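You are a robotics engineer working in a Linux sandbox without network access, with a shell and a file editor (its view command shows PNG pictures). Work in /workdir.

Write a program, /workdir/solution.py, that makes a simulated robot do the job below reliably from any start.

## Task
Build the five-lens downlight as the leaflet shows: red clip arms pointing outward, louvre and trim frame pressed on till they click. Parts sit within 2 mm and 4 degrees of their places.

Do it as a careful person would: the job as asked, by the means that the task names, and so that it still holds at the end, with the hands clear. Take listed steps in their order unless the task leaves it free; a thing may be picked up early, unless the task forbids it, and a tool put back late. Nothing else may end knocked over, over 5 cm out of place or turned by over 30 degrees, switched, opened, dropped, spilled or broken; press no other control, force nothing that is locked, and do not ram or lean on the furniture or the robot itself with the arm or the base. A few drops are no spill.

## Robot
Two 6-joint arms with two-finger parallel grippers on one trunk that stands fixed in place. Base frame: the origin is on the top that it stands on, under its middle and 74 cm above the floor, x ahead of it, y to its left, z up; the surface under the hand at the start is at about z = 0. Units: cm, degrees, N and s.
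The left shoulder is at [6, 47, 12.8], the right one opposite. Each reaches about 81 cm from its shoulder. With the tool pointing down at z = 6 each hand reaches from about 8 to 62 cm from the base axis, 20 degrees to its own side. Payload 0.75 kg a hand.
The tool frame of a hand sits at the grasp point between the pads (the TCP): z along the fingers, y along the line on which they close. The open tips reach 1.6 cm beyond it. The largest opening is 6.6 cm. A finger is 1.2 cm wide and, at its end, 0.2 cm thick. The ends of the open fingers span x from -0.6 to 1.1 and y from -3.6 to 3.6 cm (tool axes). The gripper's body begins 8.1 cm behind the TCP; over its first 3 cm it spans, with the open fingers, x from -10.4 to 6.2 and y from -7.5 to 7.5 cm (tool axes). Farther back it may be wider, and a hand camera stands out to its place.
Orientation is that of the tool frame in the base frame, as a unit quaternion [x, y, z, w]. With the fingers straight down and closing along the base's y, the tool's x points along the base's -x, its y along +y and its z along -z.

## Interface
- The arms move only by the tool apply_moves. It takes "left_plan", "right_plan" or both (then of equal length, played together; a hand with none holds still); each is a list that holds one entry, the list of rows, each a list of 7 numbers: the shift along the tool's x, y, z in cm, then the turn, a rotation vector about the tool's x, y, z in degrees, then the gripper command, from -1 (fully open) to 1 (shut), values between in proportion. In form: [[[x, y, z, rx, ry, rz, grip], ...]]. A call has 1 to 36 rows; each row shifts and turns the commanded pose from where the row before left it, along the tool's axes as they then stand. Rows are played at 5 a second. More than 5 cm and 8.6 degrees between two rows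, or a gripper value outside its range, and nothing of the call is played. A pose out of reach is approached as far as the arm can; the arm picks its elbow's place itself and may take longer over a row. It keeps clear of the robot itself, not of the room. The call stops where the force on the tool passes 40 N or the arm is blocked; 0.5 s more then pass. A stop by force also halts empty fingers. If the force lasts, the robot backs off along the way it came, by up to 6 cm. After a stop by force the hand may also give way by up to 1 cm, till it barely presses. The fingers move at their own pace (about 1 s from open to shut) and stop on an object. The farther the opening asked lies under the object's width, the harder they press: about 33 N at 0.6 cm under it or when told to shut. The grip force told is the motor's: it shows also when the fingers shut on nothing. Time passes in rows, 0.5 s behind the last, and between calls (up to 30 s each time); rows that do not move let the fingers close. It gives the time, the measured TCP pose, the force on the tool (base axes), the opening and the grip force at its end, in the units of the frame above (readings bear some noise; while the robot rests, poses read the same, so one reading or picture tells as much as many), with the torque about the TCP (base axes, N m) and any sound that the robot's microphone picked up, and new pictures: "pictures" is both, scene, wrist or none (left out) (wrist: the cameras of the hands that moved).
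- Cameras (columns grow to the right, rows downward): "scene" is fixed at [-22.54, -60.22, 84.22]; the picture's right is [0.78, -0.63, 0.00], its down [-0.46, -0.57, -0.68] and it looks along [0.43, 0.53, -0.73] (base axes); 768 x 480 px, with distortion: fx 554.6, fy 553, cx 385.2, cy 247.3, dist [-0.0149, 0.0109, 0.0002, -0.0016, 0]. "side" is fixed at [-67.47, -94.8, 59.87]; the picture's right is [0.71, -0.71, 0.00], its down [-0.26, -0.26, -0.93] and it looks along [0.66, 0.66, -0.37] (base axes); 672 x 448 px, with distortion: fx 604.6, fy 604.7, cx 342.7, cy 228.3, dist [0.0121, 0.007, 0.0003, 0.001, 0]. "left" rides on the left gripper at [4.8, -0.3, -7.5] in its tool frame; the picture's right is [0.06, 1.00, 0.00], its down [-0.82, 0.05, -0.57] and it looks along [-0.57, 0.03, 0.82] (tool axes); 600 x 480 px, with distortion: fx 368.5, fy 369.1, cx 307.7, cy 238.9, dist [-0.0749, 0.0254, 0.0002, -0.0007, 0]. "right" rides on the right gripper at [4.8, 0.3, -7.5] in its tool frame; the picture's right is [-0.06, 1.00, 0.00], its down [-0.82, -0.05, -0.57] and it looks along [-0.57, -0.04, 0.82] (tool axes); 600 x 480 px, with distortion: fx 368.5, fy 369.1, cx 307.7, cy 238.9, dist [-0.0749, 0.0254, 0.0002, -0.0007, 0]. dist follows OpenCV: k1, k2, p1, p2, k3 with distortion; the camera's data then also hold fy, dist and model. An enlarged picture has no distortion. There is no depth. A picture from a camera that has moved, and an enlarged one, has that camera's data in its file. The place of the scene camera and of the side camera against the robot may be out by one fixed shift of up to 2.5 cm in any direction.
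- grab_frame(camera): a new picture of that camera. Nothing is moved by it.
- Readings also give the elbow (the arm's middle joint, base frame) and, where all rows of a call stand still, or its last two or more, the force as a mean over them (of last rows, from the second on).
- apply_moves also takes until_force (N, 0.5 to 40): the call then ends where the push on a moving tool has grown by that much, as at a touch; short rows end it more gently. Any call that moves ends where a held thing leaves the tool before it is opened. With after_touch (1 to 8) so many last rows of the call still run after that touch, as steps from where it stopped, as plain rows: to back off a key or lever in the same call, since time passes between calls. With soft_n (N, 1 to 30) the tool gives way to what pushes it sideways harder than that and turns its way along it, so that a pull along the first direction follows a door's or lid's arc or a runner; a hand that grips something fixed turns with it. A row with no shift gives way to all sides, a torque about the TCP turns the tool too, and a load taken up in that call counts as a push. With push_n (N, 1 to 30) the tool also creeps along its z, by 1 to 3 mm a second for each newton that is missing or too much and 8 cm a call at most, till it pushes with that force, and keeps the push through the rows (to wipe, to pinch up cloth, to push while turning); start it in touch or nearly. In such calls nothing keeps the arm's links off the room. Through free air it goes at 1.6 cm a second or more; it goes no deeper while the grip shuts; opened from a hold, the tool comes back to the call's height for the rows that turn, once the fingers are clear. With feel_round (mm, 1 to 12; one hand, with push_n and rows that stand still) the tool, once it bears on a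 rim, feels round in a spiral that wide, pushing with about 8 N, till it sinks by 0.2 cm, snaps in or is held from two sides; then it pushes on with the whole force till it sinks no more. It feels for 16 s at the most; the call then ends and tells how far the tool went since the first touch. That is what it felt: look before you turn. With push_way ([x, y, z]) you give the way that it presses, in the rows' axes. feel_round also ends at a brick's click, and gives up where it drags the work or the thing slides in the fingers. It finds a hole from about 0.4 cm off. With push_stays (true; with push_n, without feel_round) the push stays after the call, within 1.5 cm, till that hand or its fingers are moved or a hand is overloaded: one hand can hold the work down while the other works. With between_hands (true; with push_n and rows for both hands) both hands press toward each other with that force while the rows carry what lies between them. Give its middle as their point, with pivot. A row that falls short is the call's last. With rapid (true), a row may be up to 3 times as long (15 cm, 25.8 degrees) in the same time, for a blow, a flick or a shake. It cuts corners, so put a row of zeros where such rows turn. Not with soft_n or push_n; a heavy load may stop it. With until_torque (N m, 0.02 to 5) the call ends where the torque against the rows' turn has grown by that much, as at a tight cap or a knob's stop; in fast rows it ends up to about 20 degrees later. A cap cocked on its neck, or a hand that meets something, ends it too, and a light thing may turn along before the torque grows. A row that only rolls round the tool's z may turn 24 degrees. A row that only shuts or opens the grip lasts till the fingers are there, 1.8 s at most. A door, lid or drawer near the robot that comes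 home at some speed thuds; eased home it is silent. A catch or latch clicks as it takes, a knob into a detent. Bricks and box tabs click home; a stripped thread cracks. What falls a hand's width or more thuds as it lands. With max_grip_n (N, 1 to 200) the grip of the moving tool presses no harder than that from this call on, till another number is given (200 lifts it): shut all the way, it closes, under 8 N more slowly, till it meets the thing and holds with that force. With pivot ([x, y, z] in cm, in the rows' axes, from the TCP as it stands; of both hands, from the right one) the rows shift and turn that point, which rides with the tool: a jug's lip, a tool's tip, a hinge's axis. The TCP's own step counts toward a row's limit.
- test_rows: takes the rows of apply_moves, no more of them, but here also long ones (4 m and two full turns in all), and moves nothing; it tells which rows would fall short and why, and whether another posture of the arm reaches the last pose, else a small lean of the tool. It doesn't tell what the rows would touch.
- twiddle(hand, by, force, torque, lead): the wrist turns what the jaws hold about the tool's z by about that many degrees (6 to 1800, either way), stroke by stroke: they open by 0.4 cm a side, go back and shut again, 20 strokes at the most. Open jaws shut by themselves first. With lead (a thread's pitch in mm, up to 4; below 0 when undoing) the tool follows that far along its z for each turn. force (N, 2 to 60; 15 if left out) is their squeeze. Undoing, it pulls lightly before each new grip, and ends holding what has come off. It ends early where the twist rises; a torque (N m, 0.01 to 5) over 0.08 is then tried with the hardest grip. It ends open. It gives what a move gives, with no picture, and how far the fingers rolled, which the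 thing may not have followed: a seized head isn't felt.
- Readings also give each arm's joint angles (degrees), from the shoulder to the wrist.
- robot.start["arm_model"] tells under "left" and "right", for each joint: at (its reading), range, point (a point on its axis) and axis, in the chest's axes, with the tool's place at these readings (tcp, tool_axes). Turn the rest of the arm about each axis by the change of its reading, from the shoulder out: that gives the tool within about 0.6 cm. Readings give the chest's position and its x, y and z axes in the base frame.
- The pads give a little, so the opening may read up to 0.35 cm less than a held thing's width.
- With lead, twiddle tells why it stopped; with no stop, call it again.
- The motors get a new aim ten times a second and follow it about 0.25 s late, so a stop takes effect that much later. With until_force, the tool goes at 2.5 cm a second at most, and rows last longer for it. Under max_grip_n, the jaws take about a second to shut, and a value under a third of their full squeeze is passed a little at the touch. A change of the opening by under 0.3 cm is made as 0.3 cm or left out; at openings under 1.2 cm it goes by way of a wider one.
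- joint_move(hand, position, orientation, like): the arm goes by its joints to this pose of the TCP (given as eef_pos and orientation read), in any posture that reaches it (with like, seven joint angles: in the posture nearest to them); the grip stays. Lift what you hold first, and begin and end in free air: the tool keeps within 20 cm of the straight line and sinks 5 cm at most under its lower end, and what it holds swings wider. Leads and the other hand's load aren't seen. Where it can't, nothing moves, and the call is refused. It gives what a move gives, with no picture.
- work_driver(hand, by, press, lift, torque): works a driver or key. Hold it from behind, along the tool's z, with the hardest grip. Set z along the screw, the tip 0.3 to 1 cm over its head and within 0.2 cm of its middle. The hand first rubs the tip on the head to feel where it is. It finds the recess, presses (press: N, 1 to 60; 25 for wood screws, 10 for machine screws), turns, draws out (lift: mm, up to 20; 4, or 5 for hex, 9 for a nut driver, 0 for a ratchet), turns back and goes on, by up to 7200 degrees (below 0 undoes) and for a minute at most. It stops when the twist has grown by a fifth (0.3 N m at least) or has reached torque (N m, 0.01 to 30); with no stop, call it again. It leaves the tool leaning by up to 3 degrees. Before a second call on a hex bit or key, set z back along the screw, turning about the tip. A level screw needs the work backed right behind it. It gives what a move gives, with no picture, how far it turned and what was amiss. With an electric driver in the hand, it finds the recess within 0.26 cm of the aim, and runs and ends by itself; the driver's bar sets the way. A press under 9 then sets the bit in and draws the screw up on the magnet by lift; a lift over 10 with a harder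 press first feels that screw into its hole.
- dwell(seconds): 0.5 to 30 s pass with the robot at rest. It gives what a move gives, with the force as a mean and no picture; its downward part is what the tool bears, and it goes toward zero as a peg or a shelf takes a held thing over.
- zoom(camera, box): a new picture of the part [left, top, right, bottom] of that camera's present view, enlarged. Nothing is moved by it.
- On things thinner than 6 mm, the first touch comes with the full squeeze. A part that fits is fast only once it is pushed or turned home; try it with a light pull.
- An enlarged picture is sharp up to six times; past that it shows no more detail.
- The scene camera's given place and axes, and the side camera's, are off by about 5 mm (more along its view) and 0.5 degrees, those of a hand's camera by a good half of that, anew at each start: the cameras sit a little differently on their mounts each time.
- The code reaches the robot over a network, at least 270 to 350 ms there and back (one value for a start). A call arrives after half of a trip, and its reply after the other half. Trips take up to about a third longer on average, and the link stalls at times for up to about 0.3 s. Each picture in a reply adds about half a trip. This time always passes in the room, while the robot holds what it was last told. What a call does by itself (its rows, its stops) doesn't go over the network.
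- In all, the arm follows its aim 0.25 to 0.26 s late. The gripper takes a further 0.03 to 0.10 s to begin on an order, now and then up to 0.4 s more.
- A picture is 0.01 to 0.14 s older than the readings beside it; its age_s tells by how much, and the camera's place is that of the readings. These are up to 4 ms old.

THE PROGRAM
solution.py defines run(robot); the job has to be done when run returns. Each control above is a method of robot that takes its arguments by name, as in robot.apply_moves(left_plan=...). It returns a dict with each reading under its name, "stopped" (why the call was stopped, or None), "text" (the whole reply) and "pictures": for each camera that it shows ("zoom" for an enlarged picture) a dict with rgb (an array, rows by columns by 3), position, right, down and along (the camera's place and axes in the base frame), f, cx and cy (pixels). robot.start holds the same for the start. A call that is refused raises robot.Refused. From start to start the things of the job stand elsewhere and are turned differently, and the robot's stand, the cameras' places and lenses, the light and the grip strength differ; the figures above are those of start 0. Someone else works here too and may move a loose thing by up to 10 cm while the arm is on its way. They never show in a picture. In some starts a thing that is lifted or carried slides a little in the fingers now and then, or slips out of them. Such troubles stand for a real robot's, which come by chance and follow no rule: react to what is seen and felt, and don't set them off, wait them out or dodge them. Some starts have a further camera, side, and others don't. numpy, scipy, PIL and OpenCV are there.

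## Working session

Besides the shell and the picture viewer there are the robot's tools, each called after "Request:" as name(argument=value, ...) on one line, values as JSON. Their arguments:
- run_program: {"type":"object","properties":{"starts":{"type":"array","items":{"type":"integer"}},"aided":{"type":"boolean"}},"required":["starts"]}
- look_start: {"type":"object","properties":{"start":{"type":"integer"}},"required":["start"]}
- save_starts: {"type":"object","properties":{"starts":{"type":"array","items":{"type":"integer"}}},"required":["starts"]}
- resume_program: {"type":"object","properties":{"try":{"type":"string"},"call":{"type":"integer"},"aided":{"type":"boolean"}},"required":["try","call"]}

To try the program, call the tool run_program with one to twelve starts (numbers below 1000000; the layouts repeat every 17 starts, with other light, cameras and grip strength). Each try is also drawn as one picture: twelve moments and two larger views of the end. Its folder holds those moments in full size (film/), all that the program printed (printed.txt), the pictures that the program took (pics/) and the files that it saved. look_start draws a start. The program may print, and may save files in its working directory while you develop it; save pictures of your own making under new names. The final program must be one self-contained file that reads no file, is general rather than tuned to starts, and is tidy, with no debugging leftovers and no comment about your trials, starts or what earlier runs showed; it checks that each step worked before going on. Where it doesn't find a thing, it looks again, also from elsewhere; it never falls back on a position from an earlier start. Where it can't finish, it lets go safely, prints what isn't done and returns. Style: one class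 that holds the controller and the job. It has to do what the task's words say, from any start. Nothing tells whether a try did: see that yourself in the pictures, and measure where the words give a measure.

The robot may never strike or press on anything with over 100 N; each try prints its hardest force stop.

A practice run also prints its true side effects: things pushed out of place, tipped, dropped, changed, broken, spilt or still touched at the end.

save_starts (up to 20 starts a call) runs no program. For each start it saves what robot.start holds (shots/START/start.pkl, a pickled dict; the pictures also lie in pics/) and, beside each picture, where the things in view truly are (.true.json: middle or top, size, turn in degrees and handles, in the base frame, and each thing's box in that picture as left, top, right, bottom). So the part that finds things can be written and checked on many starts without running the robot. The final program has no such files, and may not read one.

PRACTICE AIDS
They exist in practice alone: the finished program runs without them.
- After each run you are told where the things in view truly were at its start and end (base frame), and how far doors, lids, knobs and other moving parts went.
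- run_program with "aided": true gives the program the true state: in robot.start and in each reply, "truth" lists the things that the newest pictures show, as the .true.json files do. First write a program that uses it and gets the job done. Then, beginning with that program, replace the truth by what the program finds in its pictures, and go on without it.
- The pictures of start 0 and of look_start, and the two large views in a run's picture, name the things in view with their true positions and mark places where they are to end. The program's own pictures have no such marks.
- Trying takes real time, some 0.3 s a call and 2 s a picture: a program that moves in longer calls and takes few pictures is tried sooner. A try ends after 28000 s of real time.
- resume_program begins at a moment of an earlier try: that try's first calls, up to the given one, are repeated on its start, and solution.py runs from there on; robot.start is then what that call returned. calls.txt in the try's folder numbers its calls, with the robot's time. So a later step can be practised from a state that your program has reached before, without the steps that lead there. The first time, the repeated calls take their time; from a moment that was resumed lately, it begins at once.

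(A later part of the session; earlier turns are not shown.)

```bash
cd /workdir; ls; ls dev dev/src; wc -l dev/src/*; cat dev/mk.sh
```

```text
dev
pics
runs
shots
solution.py
start0
v
dev:
an1.py
an2.py
an3.py
an4.py
an5.py
an6.py
base0.py
dims.py
dims2.py
dims3.py
dims4.py
dims5.py
dims6.py
lib.py
mk.sh
mont.py
ortho.py
plot.py
src
sub.py
t_a.py
t_b.py
t_c.py
t_cal.py
t_cast.py
t_find.py
t_hold.py
t_insp.py
t_kin.py
t_leaf.py
t_lens.py
t_lower.py
t_map.py
t_model.py
t_place.py
t_plan.py
t_small.py
t_spot.py
vis0.py
x_dev.py
x_flip.py
x_fold.py
x_mast.py
x_survey.py
x_sync.py
x_top.py

dev/src:
a_head.py
b_shapes.py
c_vision.py
d_search.py
e_motion.py
f_sight.py
g_plan.py
h_job.py
   173 dev/src/a_head.py
   267 dev/src/b_shapes.py
   195 dev/src/c_vision.py
   201 dev/src/d_search.py
   291 dev/src/e_motion.py
   317 dev/src/f_sight.py
   145 dev/src/g_plan.py
   530 dev/src/h_job.py
  2119 total
cd /workdir; cat dev/src/*.py dev/${1:-x_dev}.py > solution.py
if [ -n "$2" ]; then echo "CK='$(base64 -w0 $2)'" >> solution.py; else echo "CK=None" >> solution.py; fi
python3 -c "import solution"
```

```bash
cd /workdir; cat dev/src/a_head.py dev/src/b_shapes.py
```

```text
"""Assemble the five-lens downlight with two arms and their hand cameras.

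Lengths are in cm, angles in degrees, and poses are 4 x 4 matrices in the base
frame.  A hand's pose is that of its pinch frame: the origin lies between the
very ends of the fingers, z points up to the wrist and x towards the camera.
A part's frame has x along its length and z up, as it stands in the product.
"""
import re
from contextlib import suppress
from dataclasses import dataclass
from functools import lru_cache
from itertools import product
from types import SimpleNamespace

import cv2
import numpy as np
from numpy.linalg import inv, norm
from scipy.linalg import null_space
from scipy.spatial import ConvexHull
from scipy.spatial.transform import Rotation

X, Y, Z = 0, 1, 2
HANDS = ("left", "right")


# ---------------------------------------------------------------- rigid motions

def shift(x=0.0, y=0.0, z=0.0):
    pose = np.eye(4)
    pose[:3, 3] = x, y, z
    return pose


def turn(axis, degrees):
    """A turn about X, Y or Z, or a stack of them for an array of angles."""
    angle = np.radians(degrees)
    pose = np.tile(np.eye(4), np.shape(angle) + (1, 1))
    i, j = (axis + 1) % 3, (axis + 2) % 3
    pose[..., i, i] = pose[..., j, j] = np.cos(angle)
    pose[..., j, i] = np.sin(angle)
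    pose[..., i, j] = -np.sin(angle)
    return pose


def moved(pose, step):
    """The pose after a shift and a turn about its origin, both in base axes."""
    result = shift(*(pose[:3, 3] + step[:3]))
    result[:3, :3] = Rotation.from_rotvec(step[3:], degrees=True).as_matrix() @ pose[:3, :3]
    return result


def between(start, end):
    """The step for which moved(start, step) is end."""
    rotation = Rotation.from_matrix(end[:3, :3] @ start[:3, :3].T)
    return np.r_[end[:3, 3] - start[:3, 3], rotation.as_rotvec(degrees=True)]


def seen_from(frame, pose):
    """The step from frame to pose, in the frame's own axes."""
    return between(np.eye(4), inv(frame) @ pose)


def carry(pose, points):
    """Points of a frame (or of a stack of frames) in the outer frame."""
    return points @ np.swapaxes(pose[..., :3, :3], -1, -2) + pose[..., None, :3, 3]


def tilt_of(pose):
    return np.degrees(np.arccos(np.clip(pose[..., 2, 2], -1, 1)))


def heading_of(pose):
    return np.degrees(np.arctan2(pose[1, 0], pose[0, 0]))


def standing(x, y, heading, z=0.0):
    return shift(x, y, z) @ turn(Z, heading)


# ------------------------------------------------------------------------- arms

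SHOULDER = {"left": (6.0, 47.0, 12.8), "right": (6.0, -47.0, 12.8)}
ELBOW = (6.0, 0.0, 30.0)
FOREARM = 30.0
TOOL_TO_PINCH = shift(0.365, 0, 1.65) @ turn(X, 180)
WRIST_TO_PINCH = shift(19.97) @ turn(Y, 90) @ TOOL_TO_PINCH
# Turned further inwards than this, the waist brings the arm against its own foot.
JOINT_LOW = {"left": [-75, -60, -68, -150, 12, -171], "right": [-48, -60, -68, -150, 12, -171]}
JOINT_HIGH = {"left": [48, 68, 84, 150, 123, 171], "right": [75, 68, 84, 150, 123, 171]}
DEAD_BAND = np.array([0.33, 0.7, 0.5, 0.1, 0.1, 0.3])  # lost to friction, each way
STIFFNESS = np.array([43.0, 265.0, 227.0, 10.0, 37.0, 10.0])  # N m per radian
FULL_GAP = 6.6

# Balls (x, y, z, radius) that cover the links, each in its link's frame.
UPPER_ARM_BALLS = np.array([[0, 0, z, 4.5] for z in (10, 16, 22)]
                           + [[x, y, 30, 3.2] for x in (0.5, 6) for y in (-2.5, 2.5)])
FOREARM_BALLS = np.array([[x, 0, 0, 4.0] for x in (5, 10, 15, 20, 25, 30)])
GRIPPER_BALLS = np.array(
    [[-0.4, y, 12.0, 2.7] for y in (-5, -2, 2, 5)]
    + [[x, y, 12.2, 2.7] for x in (-4.5, -8.2) for y in (-1.5, 1.5)]
    + [[4.0, 0, 11.0, 2.2], [-0.4, 0, 16.5, 3.5], [-5.0, 0, 16.0, 3.0]])


def link_poses(hand, joints):
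    """Poses of upper arm, forearm and hand for one posture or a stack of them."""
    q = np.moveaxis(joints, -1, 0)
    upper = shift(*SHOULDER[hand]) @ turn(Z, q[0]) @ turn(Y, q[1])
    fore = upper @ shift(*ELBOW) @ turn(Y, q[2])
    wrist = fore @ shift(FOREARM) @ turn(X, q[3]) @ turn(Y, q[4]) @ turn(X, q[5])
    return upper, fore, wrist @ WRIST_TO_PINCH


def hand_pose(hand, joints):
    return link_poses(hand, joints)[2]


def posture(hand, pose, reached=False):
    """Elbow-up joint angles for hand poses; NaN where they are out of reach, unless
    the arm is known to have reached them."""
    wrist = pose @ inv(WRIST_TO_PINCH)
    x, y, z = np.moveaxis(wrist[..., :3, 3] - SHOULDER[hand], -1, 0)
    out, upper = np.hypot(x, y), norm(ELBOW)
    span = np.hypot(out, z)
    cosine = (upper ** 2 + span ** 2 - FOREARM ** 2) / (2 * upper * span)
    rise = np.arctan2(z, out) + np.arccos(np.where(cosine < 1, cosine, 1 if reached else np.nan))
    waist = np.degrees(np.arctan2(y, x))
    shoulder = np.degrees(np.arctan2(ELBOW[2], ELBOW[0]) - rise)
    dip = -np.degrees(np.arctan2(z - upper * np.sin(rise), out - upper * np.cos(rise)))
    m = turn(Y, -dip) @ turn(Z, -waist) @ wrist
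    angles = [np.arctan2(m[..., 1, 0], -m[..., 2, 0]), np.arccos(np.clip(m[..., 0, 0], -1, 1)),
              np.arctan2(m[..., 0, 1], m[..., 0, 2])]
    return np.stack([waist, shoulder, dip - shoulder, *np.degrees(angles)], -1)


def joint_room(hand, joints):
    """Degrees left to the nearest joint limit; negative beyond it or out of reach."""
    room = np.minimum(joints - JOINT_LOW[hand], JOINT_HIGH[hand] - joints).min(-1)
    return np.nan_to_num(room, nan=-1.0)


def jacobian(hand, joints):
    """The hand's step for one degree of each joint."""
    poses = hand_pose(hand, joints + np.vstack([np.zeros(6), np.eye(6) * 1e-3]))
    return np.array([between(poses[0], pose) for pose in poses[1:]]).T * 1e3


def placed_balls(pose, balls):
    centres = carry(pose, balls[:, :3])
    return np.concatenate([centres, np.broadcast_to(balls[:, 3:], centres[..., :1].shape)], -1)


def arm_balls(hand, joints, extra=None):
    """Balls that cover an arm, and extra ones that ride in its hand."""
    riding = GRIPPER_BALLS if extra is None else np.vstack([GRIPPER_BALLS, extra])
    links = zip(link_poses(hand, joints), (UPPER_ARM_BALLS, FOREARM_BALLS, riding))
    return np.concatenate([placed_balls(pose, balls) for pose, balls in links], -2)


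def finger_corners(gap, side, low, high):
    """Corners of a stretch of a finger, which widens towards the wrist."""
    return np.array([[x, side * (gap / 2 + y), z] for z in (low, high)
                     for x in (-0.505 - 0.164 * z, 0.505 + 0.229 * z)
                     for y in (0, 0.15 + 0.327 * z)])


def finger_balls(gap):
    """Small balls that line both fingers."""
    balls = []
    for side, z in product((1, -1), (0.1, 0.5, 1.0, 1.7, 2.6, 4.0, 6.0, 8.0)):
        radius = min(0.08 + 0.165 * z, 1.0)
        for x in np.linspace(radius - 0.505 - 0.164 * z, 0.505 + 0.229 * z - radius, 3):
            balls.append([x, side * (gap / 2 + radius), z, radius])
    return np.array(balls)


# ----------------------------------------------------------------------- shapes

WHITE, BLACK, BEIGE, YELLOW, RED, STEEL, SHADE, GREY, GREEN, DARK, GLASS = range(11)
PALETTE = np.array([[235, 232, 225], [84, 82, 82], [225, 205, 155], [240, 180, 40], [225, 65, 45],
                    [92, 88, 80], [95, 95, 85], [140, 138, 140], [74, 110, 87], [30, 30, 30],
                    [170, 172, 172]], float)
PITCH = 2.7
STATIONS = PITCH * np.arange(-2, 3)
SIDES = (1, -1)


def box(x0, x1, y0, y1, z0, z1):
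    return np.array(list(product((x0, x1), (y0, y1), (z0, z1))), float)


def cone(bottom_radius, top_radius, z0, z1, x=0.0, facets=20):
    angle = np.arange(facets) * 2 * np.pi / facets
    circle = np.c_[np.cos(angle), np.sin(angle), 0 * angle] * 2 / (1 + np.cos(np.pi / facets))
    return np.vstack([circle * bottom_radius + [x, 0, z0], circle * top_radius + [x, 0, z1]])


def walls(outer, inner, z0, z1):
    """Four boxes that frame an opening; outer and inner are half length and half width."""
    (x, y), (a, b) = outer, inner
    return ([box(-x, x, s * b, s * y, z0, z1) for s in SIDES]
            + [box(s * a, s * x, -b, b, z0, z1) for s in SIDES])


def painted(colour, solids):
    return [(corners, colour) for corners in solids]


def body_solids():
    solids = [box(-7.2, 7.2, -1.7, 1.7, 0, 1.77)]
    for end in SIDES:
        solids.append(box(end * 7.02, end * 7.2, -1.7, 1.7, 1.77, 2.8))
        solids += [box(end * 1.3, end * 7.02, s * 1.52, s * 1.7, 1.77, 2.8) for s in SIDES]
        solids += [wall + [end * 7.65, 0, 0] for wall in walls((0.45, 1.03), (0.16, 0.74), 0, 2.06)]
    return painted(WHITE, solids)


def board_solids():
    diodes = [cone(0.28, 0.28, 0.16, 0.29, x, 10) for x in STATIONS]
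    return painted(WHITE, [box(-6.8, 6.8, -1.3, 1.3, 0, 0.16)]) + painted(YELLOW, diodes)


def carrier_solids():
    holes = [cone(0.975, 0.975, 1.29, 1.303, x) for x in STATIONS]
    return painted(BEIGE, [box(-6.85, 6.85, -1.35, 1.35, 0, 1.3)]) + painted(SHADE, holes)


def lens_solids():
    return painted(GLASS, [cone(1.19, 1.18, 0.98, 1.6), cone(0.47, 0.95, 0, 0.98)])


def clip_solids():
    arm = shift(z=0.38) @ turn(Y, -5)
    sleeve = np.vstack([box(1.91, 3.51, -0.85, 0.85, -0.09, 0.09),
                        box(1.99, 3.43, -0.77, 0.77, -0.18, 0.18)])
    wires = [carry(arm, box(0.2, 1.91, s * 0.57, s * 0.72, -0.075, 0.075)) for s in SIDES]
    coil = carry(turn(X, 90), cone(0.48, 0.48, -0.8, 0.8, facets=14))
    blade = box(-0.38, -0.18, -0.7, 0.7, -1.82, -0.38)
    return painted(RED, [carry(arm, sleeve)]) + painted(STEEL, [coil, blade] + wires)


def louvre_solids():
    def ribs(opening, z):
        """The sides and cross pieces between the five funnels, cut at a height."""
        ends = np.r_[-7.2, (STATIONS[:, None] + [-opening, opening]).ravel(), 7.2].reshape(-1, 2)
        return ([box(-7.2, 7.2, s * opening, s * 1.7, z, z) for s in SIDES]
                + [box(*span, -opening, opening, z, z) for span in ends])

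    funnels = [np.vstack(cuts) for cuts in zip(ribs(0.895, 1.2), ribs(1.245, 2.6))]
    return painted(BLACK, walls((7.2, 1.7), (6.9, 1.4), 0, 1.2) + funnels)


def trim_solids():
    return painted(WHITE, walls((8.15, 2.7), (6.65, 1.25), 0.92, 1.2)
                   + walls((7.45, 1.95), (7.25, 1.75), 0, 0.92))


def kit_solids():
    solids = [box(-11, 11, -8.5, 8.5, 0, 0.6), box(-10.3, 10.3, 4.0, 7.65, 0.6, 1.7)]
    solids += [box(s * 1.9, s * 2.8, -6.6, -4.5, 0.6, 1.9) for s in SIDES]
    solids += [box(s * 4.1, s * 4.9, -1.9, 1.9, 0.6, 1.5) for s in SIDES]
    holes = [cone(1.0, 1.0, 1.69, 1.703, x, 14) + [0, 5.83, 0] for x in 4.22 * np.arange(-2, 3)]
    return painted(GREY, solids) + painted(SHADE, holes)


def leaflet_solids():
    return painted(WHITE, [carry(turn(Y, 27.2), box(0, 0.1, -21, 21, 0, 29.7))])


SOLIDS = {"body": body_solids, "board": board_solids, "carrier": carrier_solids,
          "lens": lens_solids, "clip": clip_solids, "louvre": louvre_solids,
          "trim": trim_solids, "kit": kit_solids, "leaflet": leaflet_solids}
# A part that is dropped may roll over by these angles.  It then counts as a kind of its own.
TOPPLED = {"toppled body": 90, "toppled carrier": 90, "toppled louvre": 90,
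           "overturned body": 180, "overturned louvre": 180}


def upright(kind):
    return kind.split()[-1]


def make_shape(solids, spacing=0.2, stations=False):
    """Faces of convex solids for ray casting, and points along their edges."""
    planes, colours, owners, marks = [], [], [], []
    for number, (corners, colour) in enumerate(solids):
        hull = ConvexHull(corners)
        _, first, face = np.unique(hull.equations.round(5) + 0.0, axis=0,
                                   return_index=True, return_inverse=True)
        planes.append(hull.equations[first])
        colours += [colour] * len(first)
        owners += [number] * len(first)
        for i, k in product(range(len(hull.simplices)), range(3)):
            j = hull.neighbors[i, k]
            if j > i and face[i] != face[j]:
                a, b = corners[np.delete(hull.simplices[i], k)]
                count = max(1, round(norm(b - a) / spacing))
                sides = np.r_[(b - a) / norm(b - a), hull.equations[i, :3], hull.equations[j, :3]]
                marks += [np.r_[a + (b - a) * (n + 0.5) / count, sides] for n in range(count)]
    marks, owners = np.array(marks), np.array(owners)
    corners = np.vstack([corners for corners, _ in solids])
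    return SimpleNamespace(
        solids=solids, planes=np.vstack(planes), colours=np.array(colours), owners=owners, corners=corners,
        points=marks[:, :3], tangents=marks[:, 3:6], normals=(marks[:, 6:9], marks[:, 9:]),
        low=corners.min(0), high=corners.max(0), stations=stations)


@lru_cache
def shape_of(kind):
    if kind in TOPPLED:
        shape = shape_of(upright(kind))
        lying = resting(upright(kind), turn(X, TOPPLED[kind]) @ shift(z=-shape.high[Z] / 2))
        return make_shape([(carry(lying, corners), colour) for corners, colour in shape.solids])
    spacing = {"lens": 0.1, "clip": 0.07, "kit": 0.5, "leaflet": 1.0}.get(kind, 0.2)
    return make_shape(SOLIDS[kind](), spacing, kind in ("board", "carrier", "louvre"))


def assembled(parts):
    """The shape of the body with parts in their seats."""
    added = [(carry(part.seat, corners), colour) for part in parts for corners, colour in shape_of(part.kind).solids]
    return make_shape(shape_of("body").solids + added, 0.15, bool(parts))


def finger_shape(gap, spacing):
    return make_shape(painted(DARK, [finger_corners(gap, side, 0, 4) for side in SIDES]), spacing)


def cast(shape, pose, origin, rays):
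    """Where rays first meet a shape, in ray lengths, and the faces that they meet."""
    planes = shape.planes @ inv(pose)
    above = planes @ np.r_[origin, 1] + 1e-9
    order = np.lexsort((above < 0, shape.owners))  # solid by solid, the front faces first
    nearness = np.float32(planes[order, :3] / -above[order, None]) @ np.float32(rays.T)
    ends = np.cumsum(np.bincount(2 * shape.owners + (above < 0)))
    best, faces = np.full(len(rays), 1e-9, np.float32), np.zeros(len(rays), int)
    for front, back, end in zip([0, *ends[1::2]], ends[::2], ends[1::2]):
        if back > front:
            entry = nearness[front:back].min(0)
            hit = np.flatnonzero(entry > np.maximum(nearness[back:end].max(0), best))
            best[hit], faces[hit] = entry[hit], front + nearness[front:back, hit].argmin(0)
    return np.where(best > 1e-8, 1 / best, np.inf), order[faces]


# The seats of the parts in the body's frame, in the leaflet's order.
SEATS = {"board": [shift(z=1.8)], "carrier": [shift(z=1.98)],
         "lens": [shift(x, 0, 2.32) for x in STATIONS],
         "clip": [turn(Z, angle) @ shift(7.95, 0, 2.6) for angle in (0, 180)],
         "louvre": [shift(z=2.8)], "trim": [shift(z=4.48)]}
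ENTRY = {"board": 1.08, "carrier": 0.92, "lens": 1.03, "clip": 1.32, "louvre": 0.95, "trim": 0.92}
CARRIER_TOP = 3.28
SMALL = ("lens", "clip")
PRESSED = {"louvre": 2.75, "trim": 3.0}  # the opening at which the fingertips bear on the rim
WIDTH = {"body": 3.4, "board": 2.6, "carrier": 2.7, "lens": 2.4, "clip": 1.6, "louvre": 3.4, "trim": 5.4}
# The point of a part that the pads close on (x, z), and how far the fingertips reach past it.
PINCH = {"body": (0, 1.15, 0.6), "board": (0, 0.08, 0.5), "carrier": (0, 0.78, 0.5),
         "lens": (0, 1.31, 0.52), "clip": (0.12, 0, 0.45), "louvre": (0, 1.6, 0.7), "trim": (0, 1.06, 0.8)}
# How the hand may lean along a part for the fingers to stay clear as it is fitted.
LEAN = {"body": (-60, 60), "board": (-15, 15), "carrier": (-15, 15), "lens": (-30, 30),
        "clip": (-5, 25), "louvre": (-10, 10), "trim": (-10, 10)}


def resting(kind, attitude):
    """A part's pose when it lies on level ground in that attitude."""
    return shift(z=-carry(attitude, shape_of(kind).corners)[:, 2].min()) @ attitude


WIDTH.update({kind: 2 * shape_of(kind).high[Y] for kind in TOPPLED})
PINCH.update({kind: (0, shape_of(kind).high[Z] - 0.3, 0.9) for kind in TOPPLED})


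def on_stands(kind, pose):
    """Whether this is the LED board, lying on the two stands of the kitting board."""
    return kind == "board" and 1.0 < pose[2, 3] < 2.2 and tilt_of(pose) < 5


@lru_cache
def bounds_of(kind):
    """Convex hulls, as planes, that together enclose a thing."""
    shape = shape_of(kind)
    groups = [box(*np.c_[shape.low, shape.high].ravel())]
    if kind == "kit":
        groups = [corners for corners, colour in shape.solids if colour == GREY]
    elif kind == "leaflet":  # with a berth higher up, since its place is only roughly known
        groups = [np.vstack([box(0, 19.3, -21, 21, 0, 0), box(2.4, 19.3, -22.5, 22.5, 8, 8),
                             box(12.7, 15, -22.5, 22.5, 28, 28)])]
    return [np.unique(ConvexHull(corners).equations.round(5), axis=0) for corners in groups]


@lru_cache
def part_balls(kind):
    """A row of balls that covers a part."""
    shape = shape_of(kind)
    _, y, z = (shape.low + shape.high) / 2
    radius = norm((shape.high - shape.low)[1:]) / 2
    ends = shape.low[0] + radius / 2, shape.high[0] - radius / 2
    return np.array([[x, y, z, radius] for x in np.linspace(*ends, 7)])


def symmetries(kind, seated=False):
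    """Turns that leave a part as it is; in its seat, those that leave room for the fingers."""
    if kind == "lens":
        return turn(Z, np.array([0, 20, -20, 180, 200, 160]) if seated else np.arange(0, 360, 15))
    return turn(Z, np.array([0] if kind == "clip" or kind in TOPPLED else [0, 180]))


@lru_cache
def grasps(kind):
    """Hand poses in a part's frame, and how awkward each is."""
    x, z, depth = PINCH[kind]
    slides = (0,) if kind in SMALL else (0, 2.5, -2.5, 4.5, -4.5, 5.8, -5.8)[kind == "toppled body":]
    leans = range(-75, 61, 5) if kind == "clip" else range(-60, 61, 10)
    flips = (0,) if len(symmetries(kind)) > 1 else (0, 180)
    square = product(slides, leans, flips, (0,), (depth, 0.1) if kind == "board" else (depth,))
    rolled = product(slides[:1] + slides[-2:], range(-60, 61, 20), flips, (-32, -24, -16, 16, 24, 32), (depth,))
    poses, costs = [], []
    for slide, lean, flip, roll, past in dict.fromkeys([*square, *rolled]):
        poses.append(shift(x + slide, 0, z) @ turn(Y, lean) @ turn(X, roll) @ turn(Z, flip) @ shift(z=-past))
        costs.append(abs(slide) / 2 + abs(lean) / (4 if kind in PRESSED else 10) + flip / 90
                     + abs(roll) + 20 * (depth - past))
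    return np.array(poses), np.array(costs)


def squared(kind, in_hand):
    """A part's pose in the hand once the pads have turned it square and centred it."""
    pivot = shift(z=PINCH[kind][2])
    pose = pivot.copy()
    pose[:3, :3] = Rotation.align_vectors([0, np.sign(in_hand[Y, Y]), 0], in_hand[:3, Y])[0].as_matrix()
    pose = pose @ inv(pivot) @ in_hand
    pose[Y, 3] = 0.0
    return pose


def suits(kind, grasp, spare=0.0):
    """Whether a part can be fitted with that grasp; spare widens the limits."""
    x, z, depth = PINCH[kind]
    pinched = (grasp @ shift(z=depth))[..., :3, 3] - [x, 0, z]
    lean = np.degrees(np.arctan2(grasp[..., 0, 2], grasp[..., 2, 2]))
    low, high = LEAN[kind]
    return ((np.abs(pinched[..., 0]) < 0.01 + (0.3 if kind in SMALL else 0.6) * spare)
            & (pinched[..., 2] > -0.01 - 0.45 * spare) & (pinched[..., 2] < depth - 0.05)
            & (norm(grasp[..., ::2, Y], axis=-1) < 0.01 + 0.12 * spare)
            & (lean > low - 0.1 - 7 * spare) & (lean < high + 0.1 + 7 * spare))
```

```bash
cd /workdir; sh dev/mk.sh; cat dev/x_dev.py; cp -r dev/src /tmp/src_039; cat dev/src/g_plan.py
```

```text
import time, pickle
np.set_printoptions(precision=2,suppress=True,linewidth=190)
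NAMES={'narrow downlight body':'body','wide led board':'board','lens carrier':'carrier','cone lens':'lens','spring clip':'clip','glare louvre':'louvre','trim frame':'trim','leaflet':'leaflet','kitting board':'kit'}
PROF=0
import ctypes
cv2.setNumThreads(1)
class Spy:
    def __init__(s,robot): s.r=robot;s.n=0;s.start=robot.start;s.Refused=robot.Refused;s.d=None;s.calls=[]
    def __getattr__(s,k):
        def f(**kw):
            s.n+=1;o=getattr(s.r,k)(**kw);t=o.get('text','')
            s.calls.append((s.n,k,{a:b for a,b in o.items() if a!='pictures'},{h:s.d.aim[h].copy() for h in HANDS}))
            if k=='apply_moves' and (o['stopped'] or any(w in t.lower() for w in('sound','click','thud','out of reach','heard'))):
                s.d.log('REPLY',o['stopped'],[l[:150] for l in t.split('\n') if any(w in l.lower() for w in('sound','click','thud','reach','heard','stop'))])
            return o
        return f
def run(robot):
    spy=Spy(robot);d=Downlight(spy);spy.d=d;F=open('log.txt','w')
    def log(*w): print('%d %.0fs'%(spy.n,d.state.get('time_s',0)),*w,file=F,flush=True)
    d.log=log
    rec=d.recover
    def recover():
        import sys
        log('SETBACK',sys.exc_info()[1]);rec()
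    d.recover=recover
    add=d.add
    def add2(kind):
        pickle.dump({k:v for k,v in vars(d).items() if k in('offsets','doubt','aim','aim_known','slack','opening','mount','last_seen','mislaid','balked','site')}|{'things':[dict(vars(t),held=[h for h in HANDS if d.held[h] is t]) for t in d.things]},open('ck_%d.pkl'%spy.n,'wb'));log('== add',kind);return add(kind)
    d.add=add2
    grab=d.grab;shots=[]
    def grab2(hand):
        p=grab(hand);shots.append(dict(n=spy.n,hand=hand,pose=d.pose(hand),gap=d.gap(hand),mount=d.mount.get(hand),things=[dict(vars(t),held=t is d.held[hand]) for t in d.things],picture={k:v for k,v in p.items() if k!='rgb'},truth=d.state.get('truth')));return p
    d.grab=grab2
    if CK:
        import base64
        c=pickle.loads(base64.b64decode(CK));T=c.pop('things');c.pop('held',0);c.pop('product',0);vars(d).update(c);so=list(d.product.solids)
        for t in T:
            hs=t.pop('held',[]);t=Thing(**t);d.things.append(t)
            for h in hs: d.held[h]=t
            if t.kind=='body': d.body=t
            if t.seat is not None:
                t.seat=min((s@y for s in SEATS[t.kind] for y in symmetries(t.kind,True)),key=lambda s:norm(s-t.seat));so+=[(carry(t.seat,a),k) for a,k in shape_of(t.kind).solids]
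        d.product=make_shape(so,.15);d.survey=lambda:None;se_=d.search;d.search=lambda *a:vars(d).pop("search");sub_=d.set_up_body
        def first(): d.set_up_body=sub_
        d.set_up_body=first
    if 'HOOK' in globals(): HOOK(d)
    import cProfile;pr=cProfile.Profile(time.process_time) if 0 else cProfile.Profile()
    try: pr.runcall(d.build) if PROF else d.build()
    finally:
        PROF and pr.dump_stats('prof.bin')
        log('cpu %.0f'%time.process_time());pickle.dump((shots,spy.calls),open('trace.pkl','wb'))

    # ---- planning

    def pose_costs(self, hand, poses, ignore=()):
        """How awkward hand poses are for the arm; infinite where it cannot take them up."""
        joints = posture(hand, poses)
        room = self.arm_room(hand, joints, ignore=ignore, other_parked=True)
        freedom = joint_room(hand, joints - self.offsets[hand])
        stretch = np.maximum(-38 - joints[..., 2], 0) / 12
        cost = tilt_of(poses) / 20 + np.maximum(2.5 - room, 0) + np.maximum(4 - freedom, 0) / 2 + stretch ** 2
        for other, balked, penalty, spread in self.balked:
            cost += (other == hand) * penalty * np.exp(-(norm(joints - balked, axis=-1) / spread) ** 2)
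        return np.where(room > 0.3, cost, np.inf)

    def on_body(self, pose):
        return bool(np.all(np.abs(inv(self.body.pose) @ pose[:, 3] - [0, 0, 5, 1]) < [9, 2, 3.4, 1]))

    def pick_costs(self, hand, thing, pose=None, chosen=slice(None)):
        """Cost of picking a thing up, for each of its symmetries (rows) and grasps (columns)."""
        kind, pose = thing.kind, thing.pose if pose is None else pose
        choices, awkward = (values[chosen] for values in grasps(kind))
        poses = (pose @ symmetries(kind))[:, None] @ choices
        roll = np.abs(poses[..., 2, 1])
        cost = np.where(roll < 0.56, awkward + 60 * np.maximum(roll - 0.15, 0), np.inf)
        cost += self.on_body(pose) * tilt_of(poses) / 5
        ignore = [thing] + self.assembly() * (kind == "body" or self.on_body(pose))
        for stage in (poses, poses @ shift(z=APPROACH), shift(z=5) @ poses):
            cost[cost < np.inf] += self.pose_costs(hand, stage[cost < np.inf], ignore) / 2
        fingers = np.vstack([finger_balls(WIDTH[kind] + spare) for spare in (0, PLAY)])
        floor = carry(pose, shape_of(kind).corners)[:, 2].min()
        floor -= 1.0 * on_stands(kind, pose)
        tips = placed_balls(poses[cost < np.inf], fingers)
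        room = self.clearance(tips, [thing] + ignore * (kind != "lens"), floor - 0.3)
        squeeze = 8 * np.maximum(0.6 - room, 0) + 30 * np.maximum(-room, 0)
        cost[cost < np.inf] += np.where((room > -0.7) & (tips[..., 2].min(-1) > floor - 0.25), squeeze, np.inf)
        return cost

    def best_hand(self, thing):
        return min(HANDS, key=lambda hand: self.pick_costs(hand, thing).min())

    def place_costs(self, hand, kind, seat, choices):
        """Cost of bringing a part to a seat (in the base frame), by symmetry and grasp."""
        seats = (seat @ symmetries(kind, True))[:, None]
        poses = np.array([seats @ stage @ choices for stage in (np.eye(4), *pauses(kind))])
        return self.pose_costs(hand, poses, self.assembly()).sum(0) / 2

    def direct_costs(self, hand, kind, seat, spare=0.6):
        """For each grasp, the cost of fitting a part to a seat with it, with spare cm of reach left."""
        choices, costs = grasps(kind)
        good = suits(kind, choices)
        costs = np.full(len(costs), np.inf)
        costs[good] = self.place_costs(hand, kind, shift(*AWAY[hand] * spare) @ seat, choices[good]).min(0)
        return costs

    def free_places(self, balls, ignore, aside=27):
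        """Poses on the table, up to aside from its middle, at which balls have room, with that room."""
        x, y, heading = np.array(list(product(range(16, 44, 3), range(-aside, aside + 1, 3), range(0, 360, 15)))).T
        poses = turn(Z, heading)
        poses[:, 0, 3], poses[:, 1, 3] = x, y
        room = self.clearance(placed_balls(poses, balls), ignore, floor=-9)
        return poses[room > 1.2], room[room > 1.2]

    def moving_costs(self, hand, site):
        """For each grasp of the body, the cost of setting it down at a site with it."""
        poses = (site @ symmetries("body"))[:, None] @ grasps("body")[0]
        return sum(self.pose_costs(hand, shift(*AWAY[hand][:2], z) @ poses, self.assembly()) for z in (0, 7)).min(0)

    def building_cost(self, site, picks, spare):
        """Cost of fitting the remaining parts at a site, given the costs of picking them up."""
        total = 0.0
        for kind in dict.fromkeys(self.to_do()):
            seats = self.free_seats(kind)
            for seat in seats[::max(len(seats) - 1, 1)]:
                fitting = {hand: 2 * self.direct_costs(hand, kind, site @ seat, spare) for hand in HANDS}
                easiest = min(costs.min() for costs in fitting.values())
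                if easiest > HOPELESS and kind == self.to_do()[0]:
                    return np.inf
                for part in self.known(kind):
                    direct = min((picks[hand, part] + fitting[hand]).min() for hand in HANDS)
                    regrasp = easiest + min(picks[hand, part].min() for hand in HANDS)
                    if kind == "board":  # it is hard to pick up from the bare table
                        total += min(direct, regrasp + 200, 300)
                    else:
                        total += min(direct, regrasp + 20, 80) / (1 + (kind in SMALL))
                total += min(easiest / 2, 30)
        return total

    def choose_site(self):
        """Where to build, or None for where the body is, and the loose parts that are in the way."""
        body = self.body
        parts = [thing for thing in self.things if thing.kind in SEATS and thing.seat is None]
        picks = {(hand, part): self.pick_costs(hand, part).min(0) for hand in HANDS for part in parts + [body]}
        movable = [part for part in parts if part.kind != "board" and not self.holder()
                   and min(picks[hand, part].min() for hand in HANDS) < 20]
        sites, room = self.free_places(SITE_BALLS, self.assembly() + movable)
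        balls, in_way = placed_balls(sites, SITE_BALLS), np.zeros((len(sites), len(movable)), bool)
        for blocks, part in zip(in_way.T, movable):
            apart = self.clearance(balls, [thing for thing in self.things if thing is not part], floor=-9)
            blocks[:] = apart < 1.2
            room = np.where(blocks, room, np.minimum(room, apart))
        bother = 20 + 35 * in_way.sum(1) - 3 * np.minimum(room, 4)
        order = np.argsort(norm(sites[:, :2, 3] - [28, 1], axis=1) + bother / 8 + 99 * (sites[:, 1, 0] < 0))
        options = []
        for i in order[:60]:
            moving = min(((0 if self.holder() else picks[hand, body]) + self.moving_costs(hand, sites[i])).min()
                         for hand in ([self.holder()] if self.holder() else HANDS))
            options.append((self.building_cost(sites[i], picks, 2.0) + bother[i] + moving, sites[i],
                            [part for part, blocks in zip(movable, in_way[i]) if blocks]))
        here = standing(*body.pose[:2, 3], heading_of(body.pose))
        if not self.holder() and self.clearance(placed_balls(here, SITE_BALLS), self.assembly(), floor=-9) > 0:
            options.append((self.building_cost(here, picks, 1.5) - 12, None, []))
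        best, site, blockers = min(options, key=lambda option: option[0], default=(np.inf, None, []))
        if best == np.inf:
            raise Setback("there is no room to build")
        return site, blockers

    def choose_rest(self, hand, seats):
        """Where to set the held part down, so that it can best be fitted to one of the seats from
        there, or without seats, so that it is out of the way.  A toppled part is set on an edge,
        tipped so far that it falls back towards its base."""
        part = self.held[hand]
        kind, grasp = part.kind, inv(part.in_hand)
        if on_stands(kind, part.pose):
            return part.pose
        balls = part_balls(kind) + [0, 0, 0, 3.0 if kind in TOPPLED else 1.0]
        places, room = self.free_places(balls, [], 42)
        body = self.body.pose
        taken = carry(np.array([body, self.site]), SITE_BALLS[:, :3]).reshape(-1, 3)
        places = places[norm(carry(places, balls[:, :3])[:, :, None] - taken, axis=-1).min((1, 2)) > 6]
        wanted = [28, 0 if seats else 22 * np.sign(SHOULDER[hand][Y])]
        fitting = {other: np.min([self.direct_costs(other, kind, body @ seat) for seat in seats], 0)
                   for other in HANDS if seats}
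        usual = ATTITUDES[kind][0] if kind in SMALL else turn(X, -60 * (kind in TOPPLED))
        options = [(HOPELESS, part.pose)]
        for extra, attitude in ((0, usual), (30, part.pose), (35, part.in_hand)):
            poses = places @ resting(kind, turn(Z, -heading_of(attitude)) @ shift(*-attitude[:3, 3]) @ attitude)
            cost = sum(self.pose_costs(hand, shift(z=z) @ poses @ grasp) for z in (0, 7)) / 2 + extra
            cost += norm(poses[:, :2, 3] - wanted, axis=1) / 4
            for i in [i for i in np.argsort(cost + self.random.uniform(0, 3, len(cost))) if cost[i] < np.inf][:60]:
                after = [(self.pick_costs(other, part, shift(*AWAY[other]) @ poses[i], costs < np.inf)
                          + costs[costs < np.inf]).min(initial=np.inf) for other, costs in fitting.items()]
                options.append((cost[i] + min(after + [50]), poses[i]))
            if min(option[0] for option in options) < 30:
                break
        return min(options, key=lambda option: option[0])[1]
```

```bash
cd /workdir; sed -n 1,270p dev/src/h_job.py
```

```text
    # ---- handling parts

    def choose_grasp(self, hand, thing, extra):
        """The best grasp, given an extra cost for each.  The thing's pose is turned to suit it."""
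        poses = thing.pose @ symmetries(thing.kind)
        choices = grasps(thing.kind)[0]
        swing = np.abs(posture(hand, poses[:, None] @ choices) - self.joints(hand)).max(-1)
        cost = self.pick_costs(hand, thing) + extra + np.nan_to_num(swing) / 60
        if cost.min() == np.inf:
            raise Setback(f"the {thing.kind} cannot be gripped as planned")
        row, column = np.unravel_index(cost.argmin(), cost.shape)
        thing.pose = poses[row]
        return choices[column]

    def balk(self, hand, pose, penalty, spread=25):
        """Make postures within about spread degrees of this pose's less attractive from now on."""
        self.balked.append((hand, posture(hand, pose), penalty, spread))

    def approach(self, hand, thing, extra):
        """Bring the open hand above a thing, look at it, and return the grasp for it."""
        self.make_way_for(hand)
        self.opening[hand] = min(WIDTH[thing.kind] + PLAY, FULL_GAP)
        thing.seen_by = None
        for fold in [1.5] * 9 + [0] * 3:  # the elbow should have room to fold a little further
            grasp = self.choose_grasp(hand, thing, extra)
            line = thing.pose @ grasp @ np.array([shift(z=z) for z in np.linspace(APPROACH, -0.6, 6)])
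            if thing.seen_by and norm(between(self.pose(hand), line[0]) / [1, 1, 1, 5, 5, 5]) < 3.5:
                down = posture(hand, line)
                if np.isfinite(down).all() and self.passable(hand, [*down, *down[::-1] + fold * np.eye(6)[2]]):
                    return grasp
                self.balk(hand, thing.pose @ grasp, 60, 12)
            elif self.travel(hand, line[0]):
                if thing not in self.take_stock(hand):
                    self.follow(self.view(hand, self.state["pictures"][hand]), thing, 30)
                thing.seen_by = hand
            else:
                self.balk(hand, thing.pose @ grasp, 30)
        raise Setback(f"there is no way to the {thing.kind}")

    def over_carrier(self, pose):
        """How far the fingertips of a hand at this pose are above the top of the lens carrier."""
        tips = box(-0.505, 0.505, -1.3, 1.3, 0, 0)
        return carry(inv(self.body.pose) @ pose, tips)[:, 2].min() - CARRIER_TOP

    def pick(self, hand, thing, extra=0.0):
        """Pick a thing up, steering the fingers round it by the hand's camera."""
        kind, grasp = thing.kind, self.approach(hand, thing, extra)
        self.log("grasp", seen_from(np.eye(4), grasp))
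        astray = kind == "lens" and self.on_body(thing.pose)

        def goal(height=0.0):
            pose = thing.pose @ grasp
            return shift(z=astray * max(0.35 - self.over_carrier(pose), 0)) @ pose @ shift(z=height)

        self.balk(hand, goal(), 8)  # taken back once the grasp holds
        for height in (3.0, 0.7):
            self.reach(hand, goal(height), 0.12)
            self.follow(self.look(hand), thing)
        self.settle(hand, goal(0.35), 0.06, 4)
        if self.lower(hand, goal(), 0.15 if astray else 0.3) > 0.45:
            raise Setback(f"the fingers are blocked beside the {kind}")
        self.set_opening(hand, WIDTH[kind] - 1.0)
        thing.in_hand, thing.misses, self.held[hand] = inv(self.pose(hand)) @ thing.pose, 0, thing
        excess = self.gap(hand) - WIDTH[kind] + 0.1
        if excess < 0.2:
            thing.in_hand = squared(kind, thing.in_hand)
        if not -0.4 < excess < (0.1 if astray else 0.4 + 2 * abs(grasp[2, 1])):
            self.let_go(hand)
            self.lose(thing)
            raise Setback(f"the fingers missed the {kind}")
        self.glide(hand, shift(z=5) @ self.pose(hand), 1.0)
        self.check_hold(hand, self.grab(hand), margin=0.03)
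        self.balked.pop()
        self.last_seen = []

    def lose(self, thing):
        """Strike a thing off the list, and remember where to look for it first."""
        self.mislaid |= self.on_body(thing.pose)
        self.last_seen, thing.seen_by = [thing.pose[:2, 3]], None
        if thing in self.things:
            self.things.remove(thing)

    def let_go(self, hand):
        """Open the fingers a little and lift them clear."""
        part, self.held[hand] = self.held[hand], None
        self.note(part.kind, self.pose(hand) @ part.in_hand, part)
        self.set_opening(hand, max(WIDTH[part.kind], self.gap(hand)) + 0.9)
        if part.kind in TOPPLED:  # it leans on the lower finger, and falls as that is drawn out
            self.glide(hand, self.pose(hand) @ shift(z=4), 0.4)
            self.lose(part)
        self.glide(hand, shift(z=2.5) @ self.pose(hand), 0.6, rest=0)
        self.glide(hand, shift(z=4.5) @ self.pose(hand))

    def lower(self, hand, goal, stride=0.3):
        """Step down to goal, or until something bears or stops the hand.  Returns the height that is left."""
        owed, free_aim = 0.0, self.aim[hand]
        while owed < 0.6:
            error = between(self.pose(hand), goal)
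            height = -error[2]
            if height < 0.06:
                return height
            error[2] = -min(height + 0.03, stride)
            error[3:5] -= np.clip(error[3:5], -0.4, 0.4)
            if not self.nudge(hand, error * np.r_[[owed < 0.2] * 2, 1, [owed < 0.2] * 3]):
                return (self.pose(hand) - goal)[2, 3]
            sunk = height - (self.pose(hand) - goal)[2, 3]
            owed = max(owed - error[2] - 1.3 * sunk, 0.0)
            if self.bearing(hand):
                break
            if sunk > 0.08:
                free_aim = self.aim[hand]
        self.play(hand, [free_aim])
        return (self.pose(hand) - goal)[2, 3]

    def press(self, hand, most, sink):
        """Push straight down, harder and harder up to most newtons, until it clicks or the hand
        has sunk by sink."""
        start, nominal, top = self.aim[hand], self.joints(hand), self.pose(hand)
        give = -np.degrees(np.degrees(jacobian(hand, nominal)[2]) / 100 / STIFFNESS)  # per newton
        trim, clicks = np.zeros(6), self.clicks
        for force in range(4, most + 1, 2):
            if not self.play(hand, [start + give * force + trim]):
                return
            self.log("press", force, between(top, self.pose(hand)), self.state[f"{hand}_wrist_force"])
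            if self.clicks > clicks or (top - self.pose(hand))[2, 3] > sink:
                break
            drift = ((self.pose(hand) - top) @ inv(WRIST_TO_PINCH))[:2, 3]
            trim += posture(hand, shift(*-drift) @ top) - nominal
        self.play(hand, np.linspace(self.aim[hand], start, 4)[1:])

    def press_home(self, part):
        """Press with both fingertips on the rim of a part that lies on its seat."""
        top = symmetries(part.kind) @ shift(z=shape_of(part.kind).high[2])
        touches = (top[:, None] @ turn(Y, [0, 6, -6, 12, -12])).reshape(-1, 4, 4)
        costs = np.array([self.pose_costs(hand, part.pose @ touches, self.assembly()) for hand in HANDS])
        row, column = np.unravel_index(costs.argmin(), costs.shape)
        hand, touch, clicks = HANDS[row], touches[column], self.clicks
        self.see_body(hand)
        self.opening[hand] = PRESSED[part.kind]
        if not self.travel(hand, part.pose @ touch @ shift(z=6)):
            raise Setback(f"there is no way to the {part.kind}")
        for height in (3.0, 0.6):
            self.note("body", self.track(self.look(hand), self.body, 21))
            self.reach(hand, part.pose @ touch @ shift(z=height), 0.1)
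        self.lower(hand, shift(z=-0.5) @ part.pose @ touch)
        self.press(hand, 36, 0.5)
        self.glide(hand, shift(z=5) @ self.pose(hand), 1.0)
        part.fast = self.clicks > clicks
        if self.inspect(hand, [part]) or not part.fast:
            raise Setback(f"the {part.kind} did not click")

    def set_down(self, hand, pose):
        """Stand the held part on the table at pose."""
        part = self.held[hand]
        if not self.travel(hand, shift(z=7) @ pose @ inv(part.in_hand)):
            self.balk(hand, pose @ inv(part.in_hand), 30)
            raise Setback(f"there is no way to set the {part.kind} down")
        self.take_stock(hand)
        self.check_hold(hand, self.state["pictures"][hand], strict=False)
        under = self.known("kit") * int(on_stands(part.kind, pose))
        if self.clearance(placed_balls(pose, part_balls(part.kind)), under, floor=-9) < 0.3:
            raise Setback("something is in the way")
        goal = pose @ inv(part.in_hand)
        self.reach(hand, shift(z=1.2) @ goal, 0.3)
        self.lower(hand, shift(z=-1.5) @ goal)
        self.let_go(hand)
        part.seen_by = None

    def over_seat(self, hand, seat, height=0.0):
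        """The hand's pose when its part is that far above a seat."""
        return self.body.pose @ seat @ shift(z=height) @ inv(self.held[hand].in_hand)

    def line_up(self, hand, seat):
        """Find the body exactly, and bring the held part over a seat.  The part hides its seat,
        so the body is seen from both sides, which also cancels errors in the hand's heading."""
        fits = []
        for pause in pauses(self.held[hand].kind):
            if fits:
                self.reach(hand, self.over_seat(hand, seat @ pause), 0.3)
            elif not self.travel(hand, self.over_seat(hand, seat @ pause)):
                self.balk(hand, self.over_seat(hand, seat, HOVER), 30)
                raise Setback("there is no way to the body")
            picture = self.grab(hand)
            self.check_hold(hand, picture)
            self.body.seen_by = None
            fits.append(self.track(self.view(hand, picture), self.body, steady=True))
            self.note("body", fits[-1]).seen_by = hand
        self.log("two sides", seen_from(fits[1], fits[2]))
        self.note("body", moved(fits[1], between(fits[1], fits[2]) / 2))
        self.reach(hand, self.over_seat(hand, seat, height=HOVER), 0.2)

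    def place(self, hand, seat):
        """Put the held part into a seat, given in the body's frame, and let go of it."""
        part, kind, clicks = self.held[hand], self.held[hand].kind, self.clicks
        self.line_up(hand, seat)
        for _ in range(4):
            self.reach(hand, self.over_seat(hand, seat, height=ENTRY[kind] + 0.38), 0.05, 0.8)
            if not self.check_hold(hand, self.grab(hand)):
                break
        else:
            part.misses += 1
            raise Setback(f"the {kind} keeps sliding in the fingers")
        self.log("entry", between(self.pose(hand), self.over_seat(hand, seat)))
        if kind == "lens":  # it is let go before the fingertips touch the carrier and jolt the others
            goal = self.over_seat(hand, seat, height=max(0.15 - self.over_carrier(self.over_seat(hand, seat)), 0.55))
            if self.lower(hand, shift(z=0.1) @ goal, 0.2) < 0.1:
                self.settle(hand, goal, 0.1, 4)
        else:
            self.lower(hand, self.over_seat(hand, seat, height=-0.15))
        self.check_hold(hand, self.grab(hand), margin=0.12)
        error = seen_from(self.body.pose @ seat, self.pose(hand) @ part.in_hand)
        self.log("lowered", error)
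        if (error[2] + 0.12 * abs(error[4]) * (kind not in SMALL) > ENTRY[kind] - 0.15
                or norm(error[:2]) > {"lens": 0.4, "clip": 0.28}.get(kind, 0.35)):
            self.glide(hand, shift(z=4) @ self.pose(hand), 0.8)
            part.misses += 1
            raise Setback(f"the {kind} did not go in")
        if kind in PRESSED and self.clicks == clicks:
            self.press(hand, 28, 0.25)
        self.let_go(hand)
        part.fast = kind in PRESSED and self.clicks > clicks
        self.set_seat(part, seat)

    # ---- checking

    def set_seat(self, part, seat):
        """Record that a part is in a seat, or with None, that it is not."""
        part.seat = seat
        self.product = assembled([thing for thing in self.things if thing.seat is not None])
        self.note("body", self.body.pose)

    def side_view(self, hand, distance=20, steep=20, anew=False, along=0.0):
        """A view of the body from the side, aimed that far along it; with anew, from somewhere
        else than last time.  None if the hand cannot get there."""
        target = standing(*self.body.pose[:2, 3], heading_of(self.body.pose), 3.0) @ shift(along)
        return self.look(hand) if self.face(hand, target, distance, steep, across=True, anew=anew) else None

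    def see_body(self, hand):
        """Find the body with a hand's camera."""
        for _ in range(3):
            if not self.search(["body"], self.last_seen):
                break
            body, view = self.body, self.side_view(hand, 20 if self.body.seen_by == hand else 26)
            if view is None:
                break
            try:
                self.note("body", self.track(view, body, 15 if body.seen_by == hand else 60))
                body.seen_by = hand
                return
            except Setback:
                if body not in self.take_stock(hand):
                    self.lose(body)
        raise Setback("the body cannot be seen")

    def judge(self, view, part):
        """How much a view speaks for a part being in its seat (above 0) or against it, and the
        best fit of the part otherwise.  None if the view does not show the seat."""
        shape = shape_of(part.kind)
        rest = assembled([thing for thing in self.things if thing.seat is not None and thing is not part])
        others = [(rest, self.body.pose)]
        found = fit(view, shape, part.pose, others, spread=(0.1, 0.5) if part.kind == "lens" else (0.3, 3.0))
        if found.share < 0.4:
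            return None
        limits = np.array([0.25, 0.25, 0.45 if part.kind in PRESSED else 0.3, 5, 6, 5])
        error = np.abs(seen_from(part.pose, found.pose) / limits).max()
        score = min(found.support - 0.48, 0.3 * (1 - error))
        self.log("judge", part.kind, round(found.support, 2), round(found.share, 2), seen_from(part.pose, found.pose))
        if part.kind == "lens":
            strays = [locate(view, shape, part.pose @ guesses, 3, others, keep=4, reaches=(4, 3, 2, 2), spread=(0.15, 4))
```

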